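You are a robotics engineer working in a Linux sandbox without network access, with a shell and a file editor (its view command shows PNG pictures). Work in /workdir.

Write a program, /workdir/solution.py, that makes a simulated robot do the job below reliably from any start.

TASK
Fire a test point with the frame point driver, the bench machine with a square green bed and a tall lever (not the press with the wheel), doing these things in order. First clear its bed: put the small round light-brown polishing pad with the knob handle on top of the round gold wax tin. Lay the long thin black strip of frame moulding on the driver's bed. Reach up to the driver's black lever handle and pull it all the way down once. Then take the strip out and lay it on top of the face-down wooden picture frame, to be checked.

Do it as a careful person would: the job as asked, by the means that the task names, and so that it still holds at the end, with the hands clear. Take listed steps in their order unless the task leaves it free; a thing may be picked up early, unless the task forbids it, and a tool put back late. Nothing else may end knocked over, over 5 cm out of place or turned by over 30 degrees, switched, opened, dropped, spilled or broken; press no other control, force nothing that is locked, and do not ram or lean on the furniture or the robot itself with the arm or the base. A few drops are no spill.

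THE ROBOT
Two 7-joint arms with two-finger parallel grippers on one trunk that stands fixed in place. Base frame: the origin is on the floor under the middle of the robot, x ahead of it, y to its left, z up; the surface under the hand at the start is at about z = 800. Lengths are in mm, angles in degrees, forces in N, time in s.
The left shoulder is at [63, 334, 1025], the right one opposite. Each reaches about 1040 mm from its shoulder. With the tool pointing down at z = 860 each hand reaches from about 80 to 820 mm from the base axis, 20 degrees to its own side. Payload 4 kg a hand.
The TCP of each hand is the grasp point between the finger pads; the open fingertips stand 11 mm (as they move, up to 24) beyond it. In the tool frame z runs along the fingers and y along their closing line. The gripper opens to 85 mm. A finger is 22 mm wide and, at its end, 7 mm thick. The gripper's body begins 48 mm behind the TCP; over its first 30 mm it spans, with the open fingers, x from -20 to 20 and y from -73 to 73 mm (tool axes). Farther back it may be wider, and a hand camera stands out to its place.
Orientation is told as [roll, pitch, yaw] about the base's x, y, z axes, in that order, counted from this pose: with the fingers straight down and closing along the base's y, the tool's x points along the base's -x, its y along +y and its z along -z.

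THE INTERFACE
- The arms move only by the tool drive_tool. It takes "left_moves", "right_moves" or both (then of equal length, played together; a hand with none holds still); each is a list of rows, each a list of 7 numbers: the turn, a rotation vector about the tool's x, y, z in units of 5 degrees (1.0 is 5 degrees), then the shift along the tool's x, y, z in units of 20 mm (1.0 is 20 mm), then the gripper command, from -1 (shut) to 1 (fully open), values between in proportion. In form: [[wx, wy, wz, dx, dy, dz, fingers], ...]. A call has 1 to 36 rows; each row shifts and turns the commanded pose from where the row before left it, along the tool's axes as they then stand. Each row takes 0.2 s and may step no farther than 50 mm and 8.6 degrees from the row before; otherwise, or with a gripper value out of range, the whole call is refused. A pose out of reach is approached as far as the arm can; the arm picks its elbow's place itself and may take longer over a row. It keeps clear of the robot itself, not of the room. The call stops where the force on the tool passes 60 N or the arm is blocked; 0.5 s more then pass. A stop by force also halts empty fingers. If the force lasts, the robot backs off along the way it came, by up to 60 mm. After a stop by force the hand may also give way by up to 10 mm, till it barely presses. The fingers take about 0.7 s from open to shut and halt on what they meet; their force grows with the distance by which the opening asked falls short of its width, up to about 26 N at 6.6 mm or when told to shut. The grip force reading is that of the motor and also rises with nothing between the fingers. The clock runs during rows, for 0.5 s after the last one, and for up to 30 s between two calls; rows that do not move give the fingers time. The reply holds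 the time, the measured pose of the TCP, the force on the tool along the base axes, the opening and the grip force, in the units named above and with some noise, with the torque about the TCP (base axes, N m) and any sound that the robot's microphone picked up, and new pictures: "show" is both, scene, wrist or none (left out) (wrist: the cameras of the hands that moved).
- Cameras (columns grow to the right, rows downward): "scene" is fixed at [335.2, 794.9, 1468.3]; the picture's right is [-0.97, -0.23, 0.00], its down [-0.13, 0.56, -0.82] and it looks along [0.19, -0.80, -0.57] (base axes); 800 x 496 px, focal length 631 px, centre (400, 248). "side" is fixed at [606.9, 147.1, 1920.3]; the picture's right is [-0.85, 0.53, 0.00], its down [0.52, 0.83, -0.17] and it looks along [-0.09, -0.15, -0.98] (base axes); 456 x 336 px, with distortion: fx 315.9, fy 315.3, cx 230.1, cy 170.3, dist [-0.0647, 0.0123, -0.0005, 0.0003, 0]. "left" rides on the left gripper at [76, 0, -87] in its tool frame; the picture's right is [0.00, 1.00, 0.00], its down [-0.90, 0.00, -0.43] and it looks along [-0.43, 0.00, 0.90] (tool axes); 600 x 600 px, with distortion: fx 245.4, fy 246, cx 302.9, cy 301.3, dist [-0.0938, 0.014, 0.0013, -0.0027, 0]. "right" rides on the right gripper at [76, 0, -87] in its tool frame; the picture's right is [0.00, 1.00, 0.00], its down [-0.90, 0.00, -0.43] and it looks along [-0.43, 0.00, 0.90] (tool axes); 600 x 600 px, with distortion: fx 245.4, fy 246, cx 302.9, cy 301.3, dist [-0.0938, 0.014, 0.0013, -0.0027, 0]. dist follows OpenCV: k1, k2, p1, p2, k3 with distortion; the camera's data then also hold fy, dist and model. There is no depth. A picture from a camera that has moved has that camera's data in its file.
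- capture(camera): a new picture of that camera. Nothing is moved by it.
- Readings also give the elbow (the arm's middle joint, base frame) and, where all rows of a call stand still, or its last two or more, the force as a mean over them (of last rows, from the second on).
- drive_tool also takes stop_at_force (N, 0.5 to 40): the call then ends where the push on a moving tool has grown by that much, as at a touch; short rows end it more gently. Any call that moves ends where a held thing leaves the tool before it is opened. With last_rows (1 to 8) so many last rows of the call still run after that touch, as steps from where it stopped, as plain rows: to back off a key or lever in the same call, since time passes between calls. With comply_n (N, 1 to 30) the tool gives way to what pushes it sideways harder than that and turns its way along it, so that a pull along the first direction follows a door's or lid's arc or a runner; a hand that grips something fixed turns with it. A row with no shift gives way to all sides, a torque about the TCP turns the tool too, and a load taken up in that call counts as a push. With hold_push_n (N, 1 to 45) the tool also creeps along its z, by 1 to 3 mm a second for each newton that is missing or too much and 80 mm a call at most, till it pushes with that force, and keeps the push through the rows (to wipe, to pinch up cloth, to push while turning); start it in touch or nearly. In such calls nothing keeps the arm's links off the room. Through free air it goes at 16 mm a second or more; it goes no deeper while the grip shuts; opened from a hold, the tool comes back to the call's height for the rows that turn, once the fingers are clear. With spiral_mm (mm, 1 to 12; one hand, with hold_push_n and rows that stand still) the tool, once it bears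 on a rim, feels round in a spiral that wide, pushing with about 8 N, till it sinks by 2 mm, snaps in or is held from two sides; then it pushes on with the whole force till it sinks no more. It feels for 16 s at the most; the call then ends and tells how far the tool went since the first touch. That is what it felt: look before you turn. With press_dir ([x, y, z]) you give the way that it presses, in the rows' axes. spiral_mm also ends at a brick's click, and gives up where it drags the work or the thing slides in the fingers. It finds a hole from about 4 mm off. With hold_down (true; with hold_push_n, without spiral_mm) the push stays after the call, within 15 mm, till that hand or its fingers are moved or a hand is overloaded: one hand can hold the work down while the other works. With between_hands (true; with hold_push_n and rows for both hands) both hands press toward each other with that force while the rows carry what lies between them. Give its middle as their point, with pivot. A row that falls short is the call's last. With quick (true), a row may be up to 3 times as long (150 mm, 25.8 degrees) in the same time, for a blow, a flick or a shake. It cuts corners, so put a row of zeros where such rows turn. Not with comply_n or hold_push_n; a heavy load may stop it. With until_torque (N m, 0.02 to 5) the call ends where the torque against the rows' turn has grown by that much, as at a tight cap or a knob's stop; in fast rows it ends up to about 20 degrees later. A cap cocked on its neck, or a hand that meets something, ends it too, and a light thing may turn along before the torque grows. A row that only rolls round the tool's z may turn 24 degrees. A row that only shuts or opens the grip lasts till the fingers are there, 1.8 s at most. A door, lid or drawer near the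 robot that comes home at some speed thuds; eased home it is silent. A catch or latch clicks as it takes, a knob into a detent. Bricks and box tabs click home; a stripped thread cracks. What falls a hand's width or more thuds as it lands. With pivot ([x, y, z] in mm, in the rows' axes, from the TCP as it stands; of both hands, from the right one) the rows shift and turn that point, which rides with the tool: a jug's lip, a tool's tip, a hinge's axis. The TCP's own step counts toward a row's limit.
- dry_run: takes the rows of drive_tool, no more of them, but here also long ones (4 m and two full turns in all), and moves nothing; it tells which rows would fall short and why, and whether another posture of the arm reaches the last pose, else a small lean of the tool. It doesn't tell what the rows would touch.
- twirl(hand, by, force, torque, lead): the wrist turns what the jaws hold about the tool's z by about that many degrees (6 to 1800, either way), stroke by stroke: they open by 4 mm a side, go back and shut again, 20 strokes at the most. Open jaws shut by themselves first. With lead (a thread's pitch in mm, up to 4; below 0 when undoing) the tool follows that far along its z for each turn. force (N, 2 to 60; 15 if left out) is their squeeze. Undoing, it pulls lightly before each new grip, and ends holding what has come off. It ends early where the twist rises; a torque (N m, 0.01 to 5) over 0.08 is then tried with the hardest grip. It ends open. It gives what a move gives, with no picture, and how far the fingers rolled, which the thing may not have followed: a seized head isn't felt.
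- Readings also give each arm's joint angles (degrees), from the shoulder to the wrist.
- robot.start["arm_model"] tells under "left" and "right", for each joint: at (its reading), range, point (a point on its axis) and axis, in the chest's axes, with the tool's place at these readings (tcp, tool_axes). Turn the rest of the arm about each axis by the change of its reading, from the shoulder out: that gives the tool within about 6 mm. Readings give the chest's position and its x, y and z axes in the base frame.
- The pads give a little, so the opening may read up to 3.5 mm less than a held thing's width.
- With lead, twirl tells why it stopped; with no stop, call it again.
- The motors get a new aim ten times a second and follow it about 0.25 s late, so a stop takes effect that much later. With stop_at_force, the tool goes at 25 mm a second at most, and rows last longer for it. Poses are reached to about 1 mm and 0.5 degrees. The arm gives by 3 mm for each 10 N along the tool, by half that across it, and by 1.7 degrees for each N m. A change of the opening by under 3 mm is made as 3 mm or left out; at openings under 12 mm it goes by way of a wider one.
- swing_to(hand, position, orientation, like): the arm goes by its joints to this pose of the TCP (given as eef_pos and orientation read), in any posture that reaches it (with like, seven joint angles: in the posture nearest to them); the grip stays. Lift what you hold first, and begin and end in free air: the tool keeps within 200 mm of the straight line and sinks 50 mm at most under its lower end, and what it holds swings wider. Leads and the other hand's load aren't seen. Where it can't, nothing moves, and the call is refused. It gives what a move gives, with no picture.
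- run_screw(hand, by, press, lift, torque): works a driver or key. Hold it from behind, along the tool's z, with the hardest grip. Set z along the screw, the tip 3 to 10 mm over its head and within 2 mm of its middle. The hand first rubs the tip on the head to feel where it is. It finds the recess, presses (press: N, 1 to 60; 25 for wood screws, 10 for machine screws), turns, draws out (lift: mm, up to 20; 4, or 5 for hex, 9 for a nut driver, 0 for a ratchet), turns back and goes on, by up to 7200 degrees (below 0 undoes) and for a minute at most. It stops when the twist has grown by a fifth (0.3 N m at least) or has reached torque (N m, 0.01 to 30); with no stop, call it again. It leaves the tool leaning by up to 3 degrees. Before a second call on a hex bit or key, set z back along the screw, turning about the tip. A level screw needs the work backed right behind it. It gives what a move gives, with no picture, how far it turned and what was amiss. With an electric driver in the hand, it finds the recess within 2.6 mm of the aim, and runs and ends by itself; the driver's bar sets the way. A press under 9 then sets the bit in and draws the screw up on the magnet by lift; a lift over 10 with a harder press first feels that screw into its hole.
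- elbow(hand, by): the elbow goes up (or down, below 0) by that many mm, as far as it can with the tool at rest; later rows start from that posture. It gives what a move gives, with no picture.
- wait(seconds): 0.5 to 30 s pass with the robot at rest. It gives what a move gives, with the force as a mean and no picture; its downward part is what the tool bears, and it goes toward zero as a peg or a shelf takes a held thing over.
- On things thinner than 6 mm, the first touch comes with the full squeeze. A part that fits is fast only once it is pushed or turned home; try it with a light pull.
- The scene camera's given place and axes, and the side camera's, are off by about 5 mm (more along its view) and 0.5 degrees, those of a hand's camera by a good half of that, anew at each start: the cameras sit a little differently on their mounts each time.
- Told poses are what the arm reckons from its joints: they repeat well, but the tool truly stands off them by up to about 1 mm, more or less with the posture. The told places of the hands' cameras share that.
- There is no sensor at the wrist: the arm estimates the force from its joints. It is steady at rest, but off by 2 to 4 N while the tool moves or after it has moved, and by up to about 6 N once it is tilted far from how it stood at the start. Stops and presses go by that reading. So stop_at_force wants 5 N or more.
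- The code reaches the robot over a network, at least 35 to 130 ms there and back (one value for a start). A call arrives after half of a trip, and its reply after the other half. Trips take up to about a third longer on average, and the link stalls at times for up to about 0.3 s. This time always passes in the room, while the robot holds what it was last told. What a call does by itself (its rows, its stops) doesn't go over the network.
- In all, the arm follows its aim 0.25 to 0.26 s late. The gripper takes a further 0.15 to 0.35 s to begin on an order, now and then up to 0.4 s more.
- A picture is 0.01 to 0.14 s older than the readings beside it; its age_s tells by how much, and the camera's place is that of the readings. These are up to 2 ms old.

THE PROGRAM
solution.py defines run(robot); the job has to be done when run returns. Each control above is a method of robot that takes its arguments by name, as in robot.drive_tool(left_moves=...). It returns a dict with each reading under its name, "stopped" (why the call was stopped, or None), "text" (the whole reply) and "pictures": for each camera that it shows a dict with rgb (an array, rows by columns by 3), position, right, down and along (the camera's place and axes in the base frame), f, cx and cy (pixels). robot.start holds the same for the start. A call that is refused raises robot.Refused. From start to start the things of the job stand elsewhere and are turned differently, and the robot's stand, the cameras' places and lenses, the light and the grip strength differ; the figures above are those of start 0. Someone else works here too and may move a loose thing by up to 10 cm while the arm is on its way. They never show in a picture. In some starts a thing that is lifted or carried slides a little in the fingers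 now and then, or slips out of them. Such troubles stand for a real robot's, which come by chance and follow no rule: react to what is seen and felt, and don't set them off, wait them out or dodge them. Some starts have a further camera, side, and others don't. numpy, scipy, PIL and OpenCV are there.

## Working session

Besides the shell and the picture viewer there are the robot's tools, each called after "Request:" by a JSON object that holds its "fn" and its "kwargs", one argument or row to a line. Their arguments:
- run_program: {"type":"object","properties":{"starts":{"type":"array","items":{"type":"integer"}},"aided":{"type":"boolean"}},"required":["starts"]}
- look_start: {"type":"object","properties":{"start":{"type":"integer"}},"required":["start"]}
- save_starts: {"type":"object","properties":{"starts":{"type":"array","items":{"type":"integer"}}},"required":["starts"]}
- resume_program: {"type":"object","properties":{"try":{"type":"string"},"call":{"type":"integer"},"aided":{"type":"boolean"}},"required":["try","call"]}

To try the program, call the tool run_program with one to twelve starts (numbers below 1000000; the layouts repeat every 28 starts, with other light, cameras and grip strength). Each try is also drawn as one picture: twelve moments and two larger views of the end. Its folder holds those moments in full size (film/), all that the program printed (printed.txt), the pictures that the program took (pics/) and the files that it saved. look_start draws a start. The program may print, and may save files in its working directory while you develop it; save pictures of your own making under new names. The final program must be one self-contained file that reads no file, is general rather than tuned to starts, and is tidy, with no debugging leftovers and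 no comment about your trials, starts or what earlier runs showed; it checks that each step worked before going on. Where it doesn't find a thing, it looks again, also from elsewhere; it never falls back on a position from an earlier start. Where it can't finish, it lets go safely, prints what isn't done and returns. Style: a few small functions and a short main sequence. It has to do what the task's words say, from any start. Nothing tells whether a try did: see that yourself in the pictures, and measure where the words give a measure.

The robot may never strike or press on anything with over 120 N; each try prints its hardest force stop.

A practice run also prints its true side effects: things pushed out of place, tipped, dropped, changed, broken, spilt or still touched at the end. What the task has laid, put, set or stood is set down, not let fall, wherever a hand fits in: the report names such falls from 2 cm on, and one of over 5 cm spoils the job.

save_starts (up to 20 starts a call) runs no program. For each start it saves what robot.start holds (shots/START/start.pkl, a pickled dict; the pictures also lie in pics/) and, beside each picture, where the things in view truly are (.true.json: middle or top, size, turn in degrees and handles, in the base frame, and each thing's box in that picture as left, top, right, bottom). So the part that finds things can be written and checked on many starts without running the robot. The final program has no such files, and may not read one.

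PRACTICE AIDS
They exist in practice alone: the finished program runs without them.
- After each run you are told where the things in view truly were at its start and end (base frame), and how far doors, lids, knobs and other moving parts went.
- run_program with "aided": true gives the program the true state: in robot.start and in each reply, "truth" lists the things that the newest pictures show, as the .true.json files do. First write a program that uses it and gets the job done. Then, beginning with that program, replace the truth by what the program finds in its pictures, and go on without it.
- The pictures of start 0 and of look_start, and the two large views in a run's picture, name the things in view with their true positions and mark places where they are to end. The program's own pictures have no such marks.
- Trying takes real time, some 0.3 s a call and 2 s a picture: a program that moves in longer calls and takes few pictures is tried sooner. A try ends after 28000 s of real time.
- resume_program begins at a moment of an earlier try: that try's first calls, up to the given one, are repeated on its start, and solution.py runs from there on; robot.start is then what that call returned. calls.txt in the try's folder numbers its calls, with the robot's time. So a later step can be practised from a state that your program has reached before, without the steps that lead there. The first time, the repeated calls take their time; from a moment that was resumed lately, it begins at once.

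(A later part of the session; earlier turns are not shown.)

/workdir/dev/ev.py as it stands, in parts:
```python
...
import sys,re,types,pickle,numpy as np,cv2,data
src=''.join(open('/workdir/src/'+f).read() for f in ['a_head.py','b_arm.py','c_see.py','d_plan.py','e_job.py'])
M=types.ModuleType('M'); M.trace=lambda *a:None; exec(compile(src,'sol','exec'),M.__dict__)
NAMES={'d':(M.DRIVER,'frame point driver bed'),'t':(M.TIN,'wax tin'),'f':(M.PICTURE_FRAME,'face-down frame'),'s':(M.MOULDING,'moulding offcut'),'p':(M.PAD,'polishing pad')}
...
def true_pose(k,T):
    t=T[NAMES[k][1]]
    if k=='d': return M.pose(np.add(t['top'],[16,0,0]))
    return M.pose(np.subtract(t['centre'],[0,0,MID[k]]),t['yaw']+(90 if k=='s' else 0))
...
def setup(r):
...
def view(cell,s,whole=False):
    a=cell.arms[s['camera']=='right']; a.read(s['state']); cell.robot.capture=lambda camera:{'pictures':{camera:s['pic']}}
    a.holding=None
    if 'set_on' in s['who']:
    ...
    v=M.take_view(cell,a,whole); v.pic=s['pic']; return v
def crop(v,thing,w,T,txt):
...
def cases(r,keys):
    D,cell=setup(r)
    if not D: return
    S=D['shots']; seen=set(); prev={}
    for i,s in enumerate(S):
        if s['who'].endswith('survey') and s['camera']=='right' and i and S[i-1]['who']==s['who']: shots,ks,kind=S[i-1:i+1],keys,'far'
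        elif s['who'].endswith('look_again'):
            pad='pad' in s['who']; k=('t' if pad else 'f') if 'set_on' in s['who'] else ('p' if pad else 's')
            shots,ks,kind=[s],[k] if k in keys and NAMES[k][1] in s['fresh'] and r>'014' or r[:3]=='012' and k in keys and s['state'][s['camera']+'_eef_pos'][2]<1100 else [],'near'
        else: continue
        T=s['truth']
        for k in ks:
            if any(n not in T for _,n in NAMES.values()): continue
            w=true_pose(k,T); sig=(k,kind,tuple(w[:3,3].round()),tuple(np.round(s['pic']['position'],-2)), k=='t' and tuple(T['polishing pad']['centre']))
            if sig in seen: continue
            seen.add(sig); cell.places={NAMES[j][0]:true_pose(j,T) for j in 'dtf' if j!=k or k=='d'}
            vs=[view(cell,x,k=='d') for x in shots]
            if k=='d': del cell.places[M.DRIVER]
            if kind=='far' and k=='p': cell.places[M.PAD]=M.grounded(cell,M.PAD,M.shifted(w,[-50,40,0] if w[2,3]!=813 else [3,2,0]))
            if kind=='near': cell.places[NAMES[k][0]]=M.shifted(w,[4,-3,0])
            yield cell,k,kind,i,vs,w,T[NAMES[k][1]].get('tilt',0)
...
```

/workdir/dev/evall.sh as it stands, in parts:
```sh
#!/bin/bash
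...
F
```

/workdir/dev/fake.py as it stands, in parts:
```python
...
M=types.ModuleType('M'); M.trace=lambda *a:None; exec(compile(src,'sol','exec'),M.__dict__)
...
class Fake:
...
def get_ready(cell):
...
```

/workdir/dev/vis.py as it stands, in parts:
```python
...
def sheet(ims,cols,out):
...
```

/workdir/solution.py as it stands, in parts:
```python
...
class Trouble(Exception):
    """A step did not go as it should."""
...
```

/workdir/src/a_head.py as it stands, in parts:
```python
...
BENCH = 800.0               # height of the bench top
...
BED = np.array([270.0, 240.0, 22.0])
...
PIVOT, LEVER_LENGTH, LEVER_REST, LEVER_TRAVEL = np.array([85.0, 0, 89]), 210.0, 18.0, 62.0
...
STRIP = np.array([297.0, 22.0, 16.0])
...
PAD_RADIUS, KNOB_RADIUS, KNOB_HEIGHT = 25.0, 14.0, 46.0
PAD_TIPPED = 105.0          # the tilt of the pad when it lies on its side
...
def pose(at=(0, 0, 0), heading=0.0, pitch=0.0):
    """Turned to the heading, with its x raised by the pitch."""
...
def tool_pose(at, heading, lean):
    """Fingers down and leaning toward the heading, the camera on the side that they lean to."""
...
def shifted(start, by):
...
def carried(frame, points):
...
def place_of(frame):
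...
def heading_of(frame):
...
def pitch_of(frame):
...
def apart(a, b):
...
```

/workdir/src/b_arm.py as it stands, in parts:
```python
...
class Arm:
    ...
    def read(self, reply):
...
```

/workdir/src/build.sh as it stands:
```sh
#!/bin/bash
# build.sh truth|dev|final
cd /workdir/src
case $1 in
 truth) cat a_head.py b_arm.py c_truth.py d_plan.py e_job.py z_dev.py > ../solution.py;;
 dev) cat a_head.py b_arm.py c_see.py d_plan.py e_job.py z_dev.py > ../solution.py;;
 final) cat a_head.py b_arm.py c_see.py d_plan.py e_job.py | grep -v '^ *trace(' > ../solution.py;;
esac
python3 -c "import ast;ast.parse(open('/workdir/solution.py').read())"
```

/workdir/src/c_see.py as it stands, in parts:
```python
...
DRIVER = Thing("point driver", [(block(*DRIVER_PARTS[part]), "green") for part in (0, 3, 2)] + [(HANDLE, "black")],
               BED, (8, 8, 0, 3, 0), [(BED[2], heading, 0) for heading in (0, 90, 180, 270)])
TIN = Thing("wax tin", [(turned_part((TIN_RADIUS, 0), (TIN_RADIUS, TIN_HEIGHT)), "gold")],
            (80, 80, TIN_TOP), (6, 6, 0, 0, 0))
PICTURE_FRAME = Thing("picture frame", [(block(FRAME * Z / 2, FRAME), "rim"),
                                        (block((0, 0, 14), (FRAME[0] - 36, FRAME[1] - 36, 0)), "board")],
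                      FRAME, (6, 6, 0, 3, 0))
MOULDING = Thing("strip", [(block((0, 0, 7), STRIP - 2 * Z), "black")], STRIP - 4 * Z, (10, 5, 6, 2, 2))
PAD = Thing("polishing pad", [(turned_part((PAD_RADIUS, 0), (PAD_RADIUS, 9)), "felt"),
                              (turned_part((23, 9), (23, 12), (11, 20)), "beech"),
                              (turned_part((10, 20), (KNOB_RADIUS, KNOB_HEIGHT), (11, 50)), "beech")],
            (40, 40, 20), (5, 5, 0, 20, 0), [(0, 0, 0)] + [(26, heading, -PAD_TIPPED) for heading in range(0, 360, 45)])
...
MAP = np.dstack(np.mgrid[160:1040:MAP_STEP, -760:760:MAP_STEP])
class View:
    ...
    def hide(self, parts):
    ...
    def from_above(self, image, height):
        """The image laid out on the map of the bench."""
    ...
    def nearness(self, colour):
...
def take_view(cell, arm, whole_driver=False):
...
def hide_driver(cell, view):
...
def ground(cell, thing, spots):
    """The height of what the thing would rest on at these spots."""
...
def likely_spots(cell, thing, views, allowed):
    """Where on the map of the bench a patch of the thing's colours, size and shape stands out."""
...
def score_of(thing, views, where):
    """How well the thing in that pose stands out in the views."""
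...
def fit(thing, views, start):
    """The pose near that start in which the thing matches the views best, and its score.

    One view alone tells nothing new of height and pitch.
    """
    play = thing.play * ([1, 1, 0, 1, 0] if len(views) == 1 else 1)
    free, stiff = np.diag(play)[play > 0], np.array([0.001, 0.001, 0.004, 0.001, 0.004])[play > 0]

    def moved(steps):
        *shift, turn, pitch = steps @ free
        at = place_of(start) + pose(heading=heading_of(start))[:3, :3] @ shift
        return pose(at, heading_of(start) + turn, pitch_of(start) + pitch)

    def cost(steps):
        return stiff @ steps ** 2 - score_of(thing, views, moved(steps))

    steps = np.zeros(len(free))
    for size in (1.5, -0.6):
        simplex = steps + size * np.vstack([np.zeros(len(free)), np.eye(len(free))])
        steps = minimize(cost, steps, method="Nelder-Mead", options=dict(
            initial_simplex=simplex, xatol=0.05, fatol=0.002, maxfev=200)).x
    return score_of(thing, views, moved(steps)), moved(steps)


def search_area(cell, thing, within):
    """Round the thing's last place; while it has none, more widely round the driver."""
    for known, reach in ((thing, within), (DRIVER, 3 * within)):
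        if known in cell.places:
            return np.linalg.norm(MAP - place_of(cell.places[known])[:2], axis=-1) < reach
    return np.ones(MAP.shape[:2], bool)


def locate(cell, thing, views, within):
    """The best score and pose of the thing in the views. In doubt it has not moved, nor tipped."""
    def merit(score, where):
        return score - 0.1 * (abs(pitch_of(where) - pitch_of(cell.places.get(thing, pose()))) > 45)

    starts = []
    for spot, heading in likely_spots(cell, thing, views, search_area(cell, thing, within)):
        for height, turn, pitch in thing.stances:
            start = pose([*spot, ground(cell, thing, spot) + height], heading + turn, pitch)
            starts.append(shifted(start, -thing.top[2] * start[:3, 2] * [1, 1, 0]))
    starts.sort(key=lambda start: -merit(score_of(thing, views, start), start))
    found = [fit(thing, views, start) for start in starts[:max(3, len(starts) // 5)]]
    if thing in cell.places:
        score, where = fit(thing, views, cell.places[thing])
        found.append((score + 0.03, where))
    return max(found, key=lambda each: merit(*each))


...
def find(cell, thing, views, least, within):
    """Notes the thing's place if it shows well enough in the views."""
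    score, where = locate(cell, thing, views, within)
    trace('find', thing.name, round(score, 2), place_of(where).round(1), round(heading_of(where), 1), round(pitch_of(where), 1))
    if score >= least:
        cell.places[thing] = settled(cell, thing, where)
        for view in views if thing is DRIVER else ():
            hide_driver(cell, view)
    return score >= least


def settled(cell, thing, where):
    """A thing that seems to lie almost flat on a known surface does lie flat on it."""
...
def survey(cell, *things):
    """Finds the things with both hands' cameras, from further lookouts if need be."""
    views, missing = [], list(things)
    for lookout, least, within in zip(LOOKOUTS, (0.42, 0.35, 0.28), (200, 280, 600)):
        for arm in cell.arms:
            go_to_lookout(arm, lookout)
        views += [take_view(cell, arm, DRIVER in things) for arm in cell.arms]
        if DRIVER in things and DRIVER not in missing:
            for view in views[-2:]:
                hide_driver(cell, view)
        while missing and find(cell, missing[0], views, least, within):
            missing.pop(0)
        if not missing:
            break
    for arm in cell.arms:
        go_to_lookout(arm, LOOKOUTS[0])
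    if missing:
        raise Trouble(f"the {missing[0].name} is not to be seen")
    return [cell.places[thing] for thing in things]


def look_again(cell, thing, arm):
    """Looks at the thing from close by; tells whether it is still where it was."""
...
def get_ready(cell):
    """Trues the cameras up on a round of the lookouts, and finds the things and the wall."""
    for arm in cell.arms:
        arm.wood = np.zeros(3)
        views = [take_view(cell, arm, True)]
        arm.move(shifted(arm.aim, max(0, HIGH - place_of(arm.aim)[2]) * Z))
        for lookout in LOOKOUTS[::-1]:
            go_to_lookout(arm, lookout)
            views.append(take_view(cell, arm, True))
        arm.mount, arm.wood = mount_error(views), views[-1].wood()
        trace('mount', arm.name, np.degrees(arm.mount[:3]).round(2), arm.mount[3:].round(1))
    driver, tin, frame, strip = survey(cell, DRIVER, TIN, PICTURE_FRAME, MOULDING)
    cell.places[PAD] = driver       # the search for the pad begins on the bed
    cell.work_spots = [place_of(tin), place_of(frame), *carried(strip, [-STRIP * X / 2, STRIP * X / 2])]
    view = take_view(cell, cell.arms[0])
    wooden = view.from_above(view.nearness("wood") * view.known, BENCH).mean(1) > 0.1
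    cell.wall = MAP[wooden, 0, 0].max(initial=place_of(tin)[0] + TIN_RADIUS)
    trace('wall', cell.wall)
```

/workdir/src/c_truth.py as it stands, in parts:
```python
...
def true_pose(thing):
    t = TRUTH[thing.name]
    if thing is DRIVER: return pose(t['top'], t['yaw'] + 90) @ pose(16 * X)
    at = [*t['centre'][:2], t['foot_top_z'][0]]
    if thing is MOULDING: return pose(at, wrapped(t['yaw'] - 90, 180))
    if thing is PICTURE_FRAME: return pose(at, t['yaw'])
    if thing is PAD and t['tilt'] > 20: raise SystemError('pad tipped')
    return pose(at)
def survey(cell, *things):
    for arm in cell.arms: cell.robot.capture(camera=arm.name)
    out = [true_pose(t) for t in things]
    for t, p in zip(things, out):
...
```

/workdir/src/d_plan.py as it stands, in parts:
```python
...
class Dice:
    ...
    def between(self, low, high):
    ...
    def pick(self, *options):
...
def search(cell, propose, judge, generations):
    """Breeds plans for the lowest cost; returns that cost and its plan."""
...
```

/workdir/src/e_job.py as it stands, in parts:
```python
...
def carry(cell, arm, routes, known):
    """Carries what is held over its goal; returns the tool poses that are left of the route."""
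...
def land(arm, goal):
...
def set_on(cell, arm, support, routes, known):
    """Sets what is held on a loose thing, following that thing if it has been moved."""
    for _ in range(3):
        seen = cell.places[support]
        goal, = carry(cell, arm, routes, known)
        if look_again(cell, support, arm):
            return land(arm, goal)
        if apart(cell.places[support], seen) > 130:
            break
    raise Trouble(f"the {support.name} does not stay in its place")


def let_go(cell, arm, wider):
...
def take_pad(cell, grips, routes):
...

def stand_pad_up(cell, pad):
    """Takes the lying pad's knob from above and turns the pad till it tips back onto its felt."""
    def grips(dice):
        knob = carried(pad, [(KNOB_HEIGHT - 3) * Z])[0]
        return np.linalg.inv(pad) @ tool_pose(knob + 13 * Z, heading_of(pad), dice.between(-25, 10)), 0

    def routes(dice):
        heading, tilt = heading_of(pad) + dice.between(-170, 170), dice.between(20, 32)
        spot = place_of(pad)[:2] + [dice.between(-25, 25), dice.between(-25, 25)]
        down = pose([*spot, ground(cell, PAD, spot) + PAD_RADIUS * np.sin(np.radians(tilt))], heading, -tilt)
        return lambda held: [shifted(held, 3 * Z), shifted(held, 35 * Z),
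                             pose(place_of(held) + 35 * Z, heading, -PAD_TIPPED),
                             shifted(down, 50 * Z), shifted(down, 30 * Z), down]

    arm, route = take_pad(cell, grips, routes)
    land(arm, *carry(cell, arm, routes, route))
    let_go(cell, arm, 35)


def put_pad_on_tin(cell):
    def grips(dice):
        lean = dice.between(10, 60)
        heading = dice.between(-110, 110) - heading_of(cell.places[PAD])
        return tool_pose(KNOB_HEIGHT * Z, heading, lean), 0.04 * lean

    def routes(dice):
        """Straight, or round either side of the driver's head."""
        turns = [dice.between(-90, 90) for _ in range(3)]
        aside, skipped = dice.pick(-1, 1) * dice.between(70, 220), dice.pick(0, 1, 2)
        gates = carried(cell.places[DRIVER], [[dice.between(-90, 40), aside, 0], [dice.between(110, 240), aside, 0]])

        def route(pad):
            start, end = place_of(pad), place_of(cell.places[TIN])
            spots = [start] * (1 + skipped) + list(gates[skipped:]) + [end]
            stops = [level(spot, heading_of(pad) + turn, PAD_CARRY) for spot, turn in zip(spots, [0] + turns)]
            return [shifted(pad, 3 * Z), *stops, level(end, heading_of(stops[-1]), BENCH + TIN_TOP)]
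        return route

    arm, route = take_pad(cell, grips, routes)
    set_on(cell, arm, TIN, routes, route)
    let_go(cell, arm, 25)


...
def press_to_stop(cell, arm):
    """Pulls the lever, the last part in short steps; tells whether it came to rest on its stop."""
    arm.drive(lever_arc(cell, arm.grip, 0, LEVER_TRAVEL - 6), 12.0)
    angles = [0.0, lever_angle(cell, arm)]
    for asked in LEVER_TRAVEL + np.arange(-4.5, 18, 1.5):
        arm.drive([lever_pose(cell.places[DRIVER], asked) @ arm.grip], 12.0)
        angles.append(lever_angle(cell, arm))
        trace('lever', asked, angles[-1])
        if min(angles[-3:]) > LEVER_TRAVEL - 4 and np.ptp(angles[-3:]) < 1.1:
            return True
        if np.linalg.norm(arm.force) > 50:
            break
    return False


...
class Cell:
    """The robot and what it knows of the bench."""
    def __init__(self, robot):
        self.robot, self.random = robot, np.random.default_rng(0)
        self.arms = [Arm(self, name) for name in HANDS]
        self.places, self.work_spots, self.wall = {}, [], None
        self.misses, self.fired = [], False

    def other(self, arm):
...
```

```bash
cd /workdir; python3 - <<'E'
p='/workdir/src/e_job.py'; s=open(p).read()
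a=s.index('def stand_pad_up('); b=s.index('def put_pad_on_tin(')
s=s[:a]+'''def stand_pad_up(cell, pad):
    """Takes the lying pad by its knob and turns it till it tips back onto its felt."""
    def grips(dice):
        knob, lean = carried(pad, [(KNOB_HEIGHT - 3) * Z])[0], dice.between(-45, 35)
        grasp = tool_pose(knob + (12 + abs(lean) / 15) * Z, heading_of(pad), lean)
        return np.linalg.inv(pad) @ grasp @ pose(heading=dice.pick(0, 180)), 0.1 * abs(lean)

    def routes(dice):
        heading, tilt = heading_of(pad) + dice.between(-170, 170), dice.between(25, 50)
        spot = place_of(pad)[:2] + [dice.between(-60, 60), dice.between(-60, 60)]
        down = pose([*spot, ground(cell, PAD, spot) + PAD_RADIUS * np.sin(np.radians(tilt))], heading, -tilt)
        return lambda held: [shifted(held, 3 * Z), shifted(held, 25 * Z),
                             pose([*spot, place_of(held)[2] + 25], heading, -PAD_TIPPED),
                             shifted(down, 40 * Z), shifted(down, 25 * Z), down]

    arm, route = take_pad(cell, grips, routes)
    land(arm, *carry(cell, arm, routes, route))
    let_go(cell, arm, 35)


'''+s[b:]
open(p,'w').write(s)
E
cat > dev/tipped.py <<'E'
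import sys,numpy as np,fake
from fake import M,Fake
rng=np.random.default_rng(int(sys.argv[1]))
for n,o,h in [(8,(-49,49),-1)]*(sys.argv[1]=='0')+[(int(rng.choice([8,16,4,15,0,3])),[(-60,0),(-40,-90),(60,150),(180,-90),(230,100),(100,-150)][i],rng.uniform(0,360)) for i in range(6)]:
    f=Fake(n); cell=M.Cell(f); M.get_ready(cell); spot=f.d[:2,3]+o
    cell.places[M.PAD]=f.P[M.PAD]=M.pose([*spot,M.ground(cell,M.PAD,spot)+26],h,-105)
    print(n,o,round(h),end='')
    try: M.stand_pad_up(cell,f.P[M.PAD]); print(' ok')
    except M.Trouble as e: print(' ',e)
E
cd dev; export OMP_NUM_THREADS=1; python3 tipped.py 0 > /tmp/ba.txt 2>&1 & python3 tipped.py 1; wait; cat /tmp/ba.txt
```

```text
4 (-60, 0) 342 | r 16/7 l25 ok
15 (-40, -90) 52 | r 26/7 l18 ok
0 (60, 150) 112 | l 0/5 l8 ok
3 (180, -90) 152 | r 48/6 l9 ok
16 (230, 100) 147 | l 1/6 l14 ok
0 (100, -150) 198  no clear way was found
8 (-49, 49) -1 | l 21/7 l23 ok
3 (-60, 0) 97 | r 1/6 l11 ok
15 (-40, -90) 15 | r 14/7 l19 ok
8 (60, 150) 293  no clear way was found
8 (180, -90) 329 | r 1/5 l8 ok
15 (230, 100) 263  no clear way was found
15 (100, -150) 196  no clear way was found
```

```bash
cd /workdir; grep -E ' (7[5-9]|80)\.. s' runs/019_start12/calls.txt; src/build.sh dev; echo "RESUME = ('019_start12', [get_ready, clear_bed])" >> solution.py
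```

```text
32 76.4 s drive_tool
33 77.6 s drive_tool
34 80.0 s swing_to
35 80.0 s capture
36 80.1 s capture
```

Request:
{"fn": "resume_program", "kwargs": {
  "try": "019_start12",
  "call": 34,
  "aided": true
}}

```text
start 12: the program ran to its end; ended at 194 s after 44 calls; force stops 0; side effects: wax pad tipped; picture: runs/020_start12/film.png
truly, at the start (base frame, mm): polishing pad middle [360.0, -250.0, 847.0], turned 90.0 degrees; wax tin middle [730.0, -200.0, 808.0], turned 90.0 degrees; moulding offcut middle [548.0, 211.0, 808.0], turned 90.0 degrees; frame point driver bed top [419.0, -220.0, 822.0], turned -90.0 degrees; frame point driver lever middle [475.0, -220.0, 1050.0], turned to -0.0 degrees (shut 0.0, open 62.0); face-down frame middle [350.0, 50.0, 808.0], turned -88.0 degrees; frame point driver ram middle [482.0, -220.0, 863.0], slid to -0.0 (shut 0.0, open 30.0)
truly, at the end (base frame, mm): polishing pad middle [410.0, -173.0, 842.0], turned 76.0 degrees; wax tin middle [730.0, -200.0, 808.0], turned 90.0 degrees; moulding offcut middle [548.0, 211.0, 808.0], turned 90.0 degrees; frame point driver bed top [419.0, -220.0, 822.0], turned -90.0 degrees; frame point driver lever middle [475.0, -220.0, 1050.0], turned to -0.0 degrees (shut 0.0, open 62.0); face-down frame middle [350.0, 50.0, 808.0], turned -88.0 degrees; book press wheel middle [410.0, -607.0, 1024.0], turned to 0.0 degrees (shut 0.0, open 1800.0); frame point driver ram middle [482.0, -220.0, 863.0], slid to -0.0 (shut 0.0, open 30.0)
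truly, parts that move: frame point driver lever turns from 0 (shut) to 62 (open) degrees: -0 at the start, -0 to -0 on the way, -0 at the end; frame point driver ram slides from 0 (shut) to 30 (open) mm: -0 at the start, -0 to -0 on the way, -0 at the end; bag sealer arm turns from 0 (shut) to 28 (open) degrees: -0 at the start, -0 to -0 on the way, -0 at the end; book press wheel turns from 0 (shut) to 1800 (open) degrees: 0 at the start, 0 to 0 on the way, 0 at the end; book press platen slides from 0 (shut) to 60 (open) mm: -0 at the start, -0 to -0 on the way, -0 at the end; mounting press power switch turns from -7 (shut) to 7 (open) degrees: -7 at the start, -7 to -7 on the way, -7 at the end
get_ready True
clear bed: no clear way was found
clear bed: no clear way was found
clear bed: no clear way was found
clear bed: the polishing pad has moved
clear_bed False
```

```bash
cd /workdir; python3 dev/track.py 020_start12; grep -hE '^(find pol|again pol)' runs/020_start12/log.txt | cut -c1-90; grep stand_pad runs/020_start12/log.txt | grep -v shot | sed -E 's/q \[[^]]*\]//; s/resumed>clear_bed>stand_pad_up>//; s/, / /g' | cut -c1-140 | head -14
```

```text
020_start12
find polishing pad 0.34 [410.5 -30.5 816. ] 105.9 0.0
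find polishing pad 0.32 [412.8 -32.  816. ] 109.0 0.0
find polishing pad 0.34 [ 198.7 -573.9  800. ] 125.5 0.0
find polishing pad 0.42 [ 210.9 -722.6  826. ] 74.9 -105.0
find polishing pad 0.43 [ 211.2 -728.8  826. ] 76.8 -105.0
find polishing pad 0.7 [ 238.2 -674.4  826. ] 167.1 -105.0
again polishing pad 0.39 [ 200.  -758.7  826. ] 68.0 -105.0
177.7 take_pad>reach_for>swing right [279.5 -650.0 1220.1] [0.2 -16.4 -12.8]  F [0.0 1.1 0.3] gap 85.0  
178.8 take_pad>reach_for>set_fingers right [279.8 -649.7 1219.9] [0.2 -16.4 -12.8]  F [0.0 1.7 0.7] gap 60.5  
181.9 take_pad>reach_for>move right [186.8 -663.0 884.0] [0.0 -15.9 -13.2]  F [-0.7 0.2 1.7] gap 60.5  
```

```bash
cd /workdir/dev; python3 - <<'E'
import ev,numpy as np,cv2,vis
M=ev.M
D,cell=ev.setup('020_start12'); S=D['shots']; print([(i,s['who'][-16:],s['camera'][0]) for i,s in enumerate(S)][10:18])
T=S[12]['truth']; cell.places={ev.NAMES[j][0]:ev.true_pose(j,T) for j in 'dtf'}; cell.places[M.PAD]=cell.places[M.DRIVER]
vs=[ev.view(cell,s) for s in S[11:17]]; w=M.pose([386.5,-170.6,848],-1,-105)
for n in (2,4,6):
    print(n,[s.round().tolist() for s,h in M.likely_spots(cell,M.PAD,vs[:n],M.search_area(cell,M.PAD,200))],round(M.fit(M.PAD,vs[:n],w)[0],2))
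    sc,f=M.locate(cell,M.PAD,vs[:n],200); print(round(sc,2),f[:3,3].round(),round(M.pitch_of(f)))
    print([round(M.score_of(M.PAD,vs[:n],M.shifted(p,-20*p[:3,2]*[1,1,0])),2) for sp,h in list(M.likely_spots(cell,M.PAD,vs[:n],M.search_area(cell,M.PAD,200))) for p in [M.pose([*sp,848],0,-105)]])
vis.sheet([ev.crop(v,M.PAD,w,w,'%.2f'%M.score_of(M.PAD,[v],w)) for v in vs],6,'/tmp/a.png')
E
```

```text
[(10, 'esumed>get_ready', 'l'), (11, 'clear_bed>survey', 'l'), (12, 'clear_bed>survey', 'r'), (13, 'clear_bed>survey', 'l'), (14, 'clear_bed>survey', 'r'), (15, 'clear_bed>survey', 'l'), (16, 'clear_bed>survey', 'r'), (17, 'clear_bed>survey', 'l')]
2 [[404.0, -172.0], [408.0, -28.0], [360.0, -36.0], [372.0, -172.0], [436.0, -172.0], [332.0, -52.0]] 0.42
0.34 [411. -31. 816.] 0
[np.float64(0.37), np.float64(0.21), np.float64(0.05), np.float64(-0.04), np.float64(0.0), np.float64(0.05)]
4 [[404.0, -172.0], [408.0, -28.0], [368.0, -36.0], [372.0, -172.0], [340.0, -48.0], [436.0, -176.0]] 0.38
0.32 [413. -33. 816.] 0
[np.float64(0.33), np.float64(0.23), np.float64(0.07), np.float64(-0.06), np.float64(0.15), np.float64(0.03)]
6 [[404.0, -172.0], [412.0, -24.0], [372.0, -36.0], [344.0, -48.0], [372.0, -172.0], [436.0, -172.0]] 0.36
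0.32 [415. -31. 816.] 0
[np.float64(0.33), np.float64(0.26), np.float64(0.1), np.float64(0.11), np.float64(-0.05), np.float64(0.06)]
```

View /tmp/a.png

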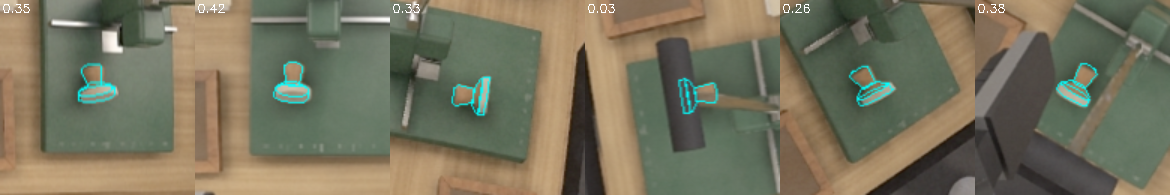

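```bash
cd /workdir; python3 - <<'E'
def sub(f,a,b):
    p='/workdir/src/'+f; s=open(p).read(); assert s.count(a)==1,(f,a,s.count(a)); open(p,'w').write(s.replace(a,b))
sub('c_see.py','''    """Round the thing's last place; while it has none, more widely round the driver."""
    for known, reach in ((thing, within), (DRIVER, 3 * within)):
        if known in cell.places:
            return np.linalg.norm(MAP - place_of(cell.places[known])[:2], axis=-1) < reach
    return np.ones(MAP.shape[:2], bool)
''','''    """On the bench round the thing's last place; while it has none, more widely round the driver."""
    if DRIVER not in cell.places:
        return np.ones(MAP.shape[:2], bool)
    driver = cell.places[DRIVER]
    middle, reach = (cell.places[thing], within) if thing in cell.places else (driver, 3 * within)
    on_bench = MAP[..., 0] > place_of(driver)[0] - BED[0] / 2 - 60
    return on_bench & (np.linalg.norm(MAP - place_of(middle)[:2], axis=-1) < reach)
''')
sub('c_see.py','''    """The best score and pose of the thing in the views. In doubt it has not moved, nor tipped."""
    def merit(score, where):
        return score - 0.1 * (abs(pitch_of(where) - pitch_of(cell.places.get(thing, pose()))) > 45)
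''','''    """The best score and pose of the thing in the views. In doubt it has not moved, nor tipped."""
    def rated(where):
        look_alike = score_of(thing, cell.scenery, where) if thing is PAD and cell.scenery else 0
        return score_of(thing, views, where) - max(look_alike, 0), where

    def merit(found):
        return found[0] - 0.1 * (abs(pitch_of(found[1]) - pitch_of(cell.places.get(thing, pose()))) > 45)
''')
sub('c_see.py','''    starts.sort(key=lambda start: -merit(score_of(thing, views, start), start))
    found = [fit(thing, views, start) for start in starts[:max(3, len(starts) // 5)]]
    if thing in cell.places:
        score, where = fit(thing, views, cell.places[thing])
        found.append((score + 0.03, where))
    return max(found, key=lambda each: merit(*each))
''','''    starts.sort(key=lambda start: -merit(rated(start)))
    found = [rated(fit(thing, views, start)) for start in starts[:max(3, len(starts) // 5)]]
    if thing in cell.places:
        score, where = rated(fit(thing, views, cell.places[thing]))
        found.append((score + 0.03, where))
    return max(found, key=merit)
''')
sub('c_see.py','''    """The pose near that start in which the thing matches the views best, and its score.
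''','''    """The pose near that start in which the thing matches the views best.
''')
sub('c_see.py','''    return score_of(thing, views, moved(steps)), moved(steps)''','''    return moved(steps)''')
sub('c_see.py','''    if score >= least:
        cell.places[thing] = settled(cell, thing, where)
        for view in views if thing is DRIVER else ():
            hide_driver(cell, view)
    return score >= least
''','''    if score < least:
        return False
    cell.places[thing] = settled(cell, thing, where)
    for view in views if thing is DRIVER else ():
        hide_driver(cell, view)
    return True
''')
sub('c_see.py','(0.42, 0.35, 0.28), (200, 280, 600)','(0.42, 0.34, 0.26), (200, 280, 450)')
sub('c_see.py','''    driver, tin, frame, strip = survey(cell, DRIVER, TIN, PICTURE_FRAME, MOULDING)
    cell.places[PAD] = driver       # the search for the pad begins on the bed
    cell.work_spots = [place_of(tin), place_of(frame), *carried(strip, [-STRIP * X / 2, STRIP * X / 2])]
    view = take_view(cell, cell.arms[0])
    wooden = view.from_above(view.nearness("wood") * view.known, BENCH).mean(1) > 0.1
''','''    driver, tin, frame, strip = survey(cell, DRIVER, TIN, PICTURE_FRAME, MOULDING)
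    cell.work_spots = [place_of(tin), place_of(frame), *carried(strip, [-STRIP * X / 2, STRIP * X / 2])]
    cell.places[PAD] = driver       # the search for the pad begins on the bed
    pad, = survey(cell, PAD)
    cell.scenery = [take_view(cell, arm) for arm in cell.arms]
    for view in cell.scenery:
        view.hide([carried(pad, part) for part in PAD.parts])
    wooden = view.from_above(view.nearness("wood") * view.known, BENCH).mean(1) > 0.1
''')
sub('e_job.py','''        self.places, self.work_spots, self.wall = {}, [], None
''','''        self.places, self.work_spots, self.wall = {}, [], None
        self.scenery = []       # first views, less the pad: what looks like it in these is something else
''')
s=open('/workdir/dev/ev.py').read()
s=s.replace("""    S=D['shots']; seen=set(); prev={}
""","""    S=D['shots']; seen=set()
    j=next(i for i,s in enumerate(S) if s['who'].endswith('survey') and s['camera']=='left' and abs(s['pic']['position'][0]-330)<80); T=S[j+1]['truth']
    cell.places={M.DRIVER:true_pose('d',T)}; cell.scenery=[view(cell,x) for x in S[j:j+2]]
    w=M.fit(M.PAD,cell.scenery,true_pose('p',T))
    for v in cell.scenery: v.hide([M.carried(w,p) for p in M.PAD.parts])
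""")
open('/workdir/dev/ev.py','w').write(s)
E
cd dev; echo 018_start12 018_start16 019_start12 >> runs.txt; ./evall.sh ptsfd $(cat runs.txt)
```

```text
WRONG 012_3 37 p far z800 0.49 [ 9 13 -5] 0 pitch -105 tilt 0 [ 670 -157 800]
WRONG 015_5 30 s far 0.65 [ 6 7 -12] 1 pitch 0 tilt 2 [523 -77 820]
WRONG 015_27 13 p near z822 0.83 [-12 7 0] 0 pitch 0 tilt 0 [ 453 -371 822]
d far  22 score 0.68 0.71 mean [1.8 0.1 0.  0.2] sd [2.6 2.  0.  0.4]
f far  23 score 0.48 0.68 mean [-0.1  2.1  0.   0. ] sd [1.8 2.  0.  0.2]
f near  7 score 0.71 0.73 mean [-0.2  0.5  0.  -0.3] sd [0.7 0.9 0.  0.3]
p far tip 3 score 0.47 0.49 mean [ 3.3  0.4 -0.5  0. ] sd [3.2 2.2 0.  0. ]
p far z800 4 score 0.37 0.47 mean [3.1 2.3 0.  0. ] sd [1.3 3.7 0.  0. ]
p far z803 2 score 0.48 0.49 mean [ 5.6  0.3 -3.   0. ] sd [0.2 0.8 0.  0. ]
p far z804 1 score 0.56 0.56 mean [ 4.8 -1.2 -4.   0. ] sd [0. 0. 0. 0.]
p far z813 18 score 0.47 0.60 mean [ 3.6 -0.9  0.   0. ] sd [2.1 1.6 0.  0. ]
p far z822 26 score 0.41 0.57 mean [1.  0.1 0.  0. ] sd [1.4 2.1 0.  0. ]
p near z800 5 score 0.56 0.60 mean [-1.2  0.2  0.   0. ] sd [0.8 0.9 0.  0. ]
p near z803 3 score 0.68 0.79 mean [-2.8  1.   0.   0. ] sd [1.1 0.4 0.  0. ]
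p near z804 1 score 0.61 0.61 mean [-0.5 -1.3  0.   0. ] sd [0. 0. 0. 0.]
p near z822 20 score 0.67 0.79 mean [-0.7 -0.2  0.   0. ] sd [0.6 0.7 0.  0. ]
s far  55 score 0.44 0.61 mean [ 2.1  1.  -0.1  0.1] sd [2.9 2.3 3.1 0.4]
s near  17 score 0.64 0.79 mean [-0.6 -0.9  0.   0.1] sd [1.3 1.1 0.  0.3]
t far  55 score 0.44 0.77 mean [2.6 1.3 0.  0. ] sd [2.5 2.1 0.  0. ]
t near  9 score 0.43 0.50 mean [-1.   0.5  0.   0. ] sd [0.7 0.6 0.  0. ]
```

```bash
cd /workdir; python3 - <<'E'
def sub(f,a,b):
    p='/workdir/src/'+f; s=open(p).read(); assert s.count(a)==1,(f,a,s.count(a)); open(p,'w').write(s.replace(a,b))
sub('c_see.py','''    pad, = survey(cell, PAD)
    cell.scenery = [take_view(cell, arm) for arm in cell.arms]
    for view in cell.scenery:
        view.hide([carried(pad, part) for part in PAD.parts])
''','''    view = take_view(cell, cell.arms[0])
''')
sub('c_see.py','''    for view in views if thing is DRIVER else ():
        hide_driver(cell, view)
    return True
''','''    if thing is DRIVER:
        for view in views:
            hide_driver(cell, view)
    elif thing is PAD and not cell.scenery:
        cell.scenery = views[:2]
        for view in cell.scenery:
            view.hide([carried(where, part) for part in PAD.parts])
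    return True
''')
sub('c_see.py','''    if missing:
        raise Trouble(f"the {missing[0].name} is not''','''    if missing:
        cell.scenery = []
        raise Trouble(f"the {missing[0].name} is not''')
E
cat > src/x_res.py <<'E'

def hint(cell):
    cell.places[PAD] = pose([386, -170, 848], 0, -105)
RESUME = ('019_start12', [get_ready, hint, clear_bed])
E
src/build.sh dev; cat src/x_res.py >> solution.py
```

```text
(no output)
```

Request:
{"fn": "resume_program", "kwargs": {
  "try": "019_start12",
  "call": 34,
  "aided": true
}}

```text
start 12: the program ran to its end; ended at 206 s after 58 calls; force stops 0; side effects: none; picture: runs/021_start12/film.png
truly, at the start (base frame, mm): polishing pad middle [360.0, -250.0, 847.0], turned 90.0 degrees; wax tin middle [730.0, -200.0, 808.0], turned 90.0 degrees; moulding offcut middle [548.0, 211.0, 808.0], turned 90.0 degrees; frame point driver bed top [419.0, -220.0, 822.0], turned -90.0 degrees; frame point driver lever middle [475.0, -220.0, 1050.0], turned to -0.0 degrees (shut 0.0, open 62.0); face-down frame middle [350.0, 50.0, 808.0], turned -88.0 degrees; frame point driver ram middle [482.0, -220.0, 863.0], slid to -0.0 (shut 0.0, open 30.0)
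truly, at the end (base frame, mm): polishing pad middle [735.0, -200.0, 838.0], turned 42.0 degrees; wax tin middle [730.0, -200.0, 808.0], turned 90.0 degrees; moulding offcut middle [548.0, 211.0, 808.0], turned 90.0 degrees; frame point driver bed top [419.0, -220.0, 822.0], turned -90.0 degrees; frame point driver lever middle [475.0, -220.0, 1050.0], turned to -0.0 degrees (shut 0.0, open 62.0); face-down frame middle [350.0, 50.0, 808.0], turned -88.0 degrees; book press wheel middle [410.0, -607.0, 1024.0], turned to 0.0 degrees (shut 0.0, open 1800.0); frame point driver ram middle [482.0, -220.0, 863.0], slid to -0.0 (shut 0.0, open 30.0)
truly, parts that move: frame point driver lever turns from 0 (shut) to 62 (open) degrees: -0 at the start, -0 to -0 on the way, -0 at the end; frame point driver ram slides from 0 (shut) to 30 (open) mm: -0 at the start, -0 to -0 on the way, -0 at the end; book press wheel turns from 0 (shut) to 1800 (open) degrees: 0 at the start, 0 to 0 on the way, 0 at the end; bag sealer arm turns from 0 (shut) to 28 (open) degrees: -0 at the start, -0 to -0 on the way, -0 at the end; book press platen slides from 0 (shut) to 60 (open) mm: -0 at the start, -0 to -0 on the way, -0 at the end
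get_ready True
hint True
clear_bed True
```

```bash
cd /workdir; R=021_start12; python3 dev/track.py $R; grep -hE '^(find pol|again pol)' runs/$R/log.txt | cut -c1-90; grep stand_pad runs/$R/log.txt | grep -v shot | sed -E 's/q \[[^]]*\]//; s/resumed>clear_bed>stand_pad_up>//; s/, / /g' | cut -c1-140 | head -14
```

```text
021_start12
   14 159.0 resumed>clear_bed>survey polishing pad [350, -161, 847, 32, 0]
   18 205.5 resumed>clear_bed>survey polishing pad [735, -200, 838, 42, 0]
find polishing pad 0.47 [ 387.  -171.2  848. ] -0.9 -105.0
again polishing pad 0.69 [ 386.5 -172.9  848. ] 2.0 -105.0
find polishing pad 0.58 [ 347.1 -163.   822. ] -79.7 0.0
again polishing pad 0.79 [ 348.9 -161.3  822. ] -79.9 0.0
find polishing pad 0.6 [ 736.3 -201.9  813. ] -82.2 0.0
121.4 take_pad>reach_for>swing left [337.3 -12.1 1220.3] [-0.1 28.8 179.1]  F [-0.2 -0.8 0.2] gap 85.0  
122.7 take_pad>reach_for>set_fingers left [337.5 -12.0 1220.1] [-0.1 28.8 179.1]  F [-0.2 -0.9 0.2] gap 60.5  
126.0 take_pad>reach_for>move left [411.9 -171.9 903.3] [-0.1 28.8 179.1]  F [0.1 -1.3 0.7] gap 60.5  
127.4 take_pad>reach_for>move left [411.9 -171.6 903.4] [0.1 29.3 -178.3]  F [-0.4 -1.8 1.1] gap 60.5  
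130.3 take_pad>feel left [427.8 -172.1 850.4] [0.1 29.2 -178.3]  F [1.7 -1.7 4.1] gap 60.5  
132.2 take_pad>close_on>set_fingers left [428.1 -172.1 850.9] [0.1 29.3 -177.9]  F [1.3 -1.9 3.2] gap 28.7  
134.2 carry>move left [428.0 -171.6 875.5] [0.2 29.2 -177.9]  F [-0.3 -0.9 -0.6] gap 28.7  
140.4 carry>move left [345.0 -195.4 901.5] [0.1 84.7 86.2]  F [-1.6 2.4 1.7] gap 28.7  
141.8 land>lower>feel left [345.4 -195.3 884.5] [0.0 84.6 86.1]  F [-0.9 0.8 0.5] gap 28.7  
143.9 land>lower>feel left [345.8 -196.1 876.4] [-1.4 84.9 84.7]  F [-0.9 0.1 1.6] gap 28.7 stopped in row 8 (left hand): the force on the t
145.3 let_go>set_fingers left [344.9 -195.8 876.4] [-1.4 84.9 84.6]  F [-0.7 -0.1 0.7] gap 64.0  
146.2 let_go>move left [349.1 -150.2 880.9] [-1.5 84.9 84.6]  F [-0.3 -0.1 0.4] gap 64.0  
149.9 let_go>withdraw>move left [370.4 -113.6 1220.5] [-1.2 84.6 84.5]  F [-0.4 -0.2 -1.0] gap 64.0  
151.2 let_go>withdraw>set_fingers left [370.6 -113.5 1220.4] [-1.3 84.7 84.4]  F [0.0 0.4 -1.6] gap 85.0  
```

```bash
cd /workdir; cat > dev/lev.py <<'E'
import sys,re,numpy as np
for r in sys.argv[1:]:
    L=open(f'/workdir/runs/{r}/log.txt').read().split('\n'); F=[];A=[]
    for l in L:
        if 'press_to_stop' in l: F.append('%d%s'%(np.linalg.norm(eval(re.search(r'F (\[.*?\])',l)[1])),'!' if 'stopped' in l else 'c' if 'heard' in l else ''))
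        if l.startswith('lever'): A.append(round(float(l.split()[2]),1))
    if F: print(r,'F',*F,'A',*A[-5:])
E
python3 dev/lev.py 014_start4 $(cd runs; ls -d 015*)
```

```text
014_start4 F 3 4 5 4 5c 5 6 14 19 A 60.4 62.1 63.2 63.2 63.3
015_start16 F 12 12 11 11 11c 11 14 22 30 A 60.2 61.5 62.7 62.8 63.0
015_start27 F 9 11 10 10 10 11c 11 15 22 A 59.5 61.0 62.2 62.8 62.9
015_start3 F 10 11 10 11 10 12c 12 18 26 A 59.6 61.4 62.8 62.9 63.0
015_start5 F 5 6 7 5 6c 7 9 14 20 A 60.4 61.8 63.0 63.1 63.2
015_start8 F 8 8 8 8 9 10c 11 17 24 A 59.5 61.2 62.5 63.1 63.2
```

```bash
cd /workdir; python3 - <<'E'
def sub(f,a,b):
    p='/workdir/src/'+f; s=open(p).read(); assert s.count(a)==1,(f,a,s.count(a)); open(p,'w').write(s.replace(a,b))
sub('e_job.py','''        if min(angles[-3:]) > LEVER_TRAVEL - 4 and np.ptp(angles[-3:]) < 1.1:
            return True
        if np.linalg.norm(arm.force) > 50:
            break
''','''        stalled = angles[-3] > LEVER_TRAVEL - 4 and np.ptp(angles[-3:]) < 1.1
        if stalled or np.linalg.norm(arm.force) > 50:
            return angles[-1] > LEVER_TRAVEL - 3
''')
sub('e_job.py','''        seen = cell.places[support]
        goal, = carry(cell, arm, routes, known)
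        if look_again(cell, support, arm):
            return land(arm, goal)
        if apart(cell.places[support], seen) > 130:
            break
''','''        goal, = carry(cell, arm, routes, known)
        if look_again(cell, support, arm):
            return land(arm, goal)
''')
E
src/build.sh dev
```

```text
(no output)
```

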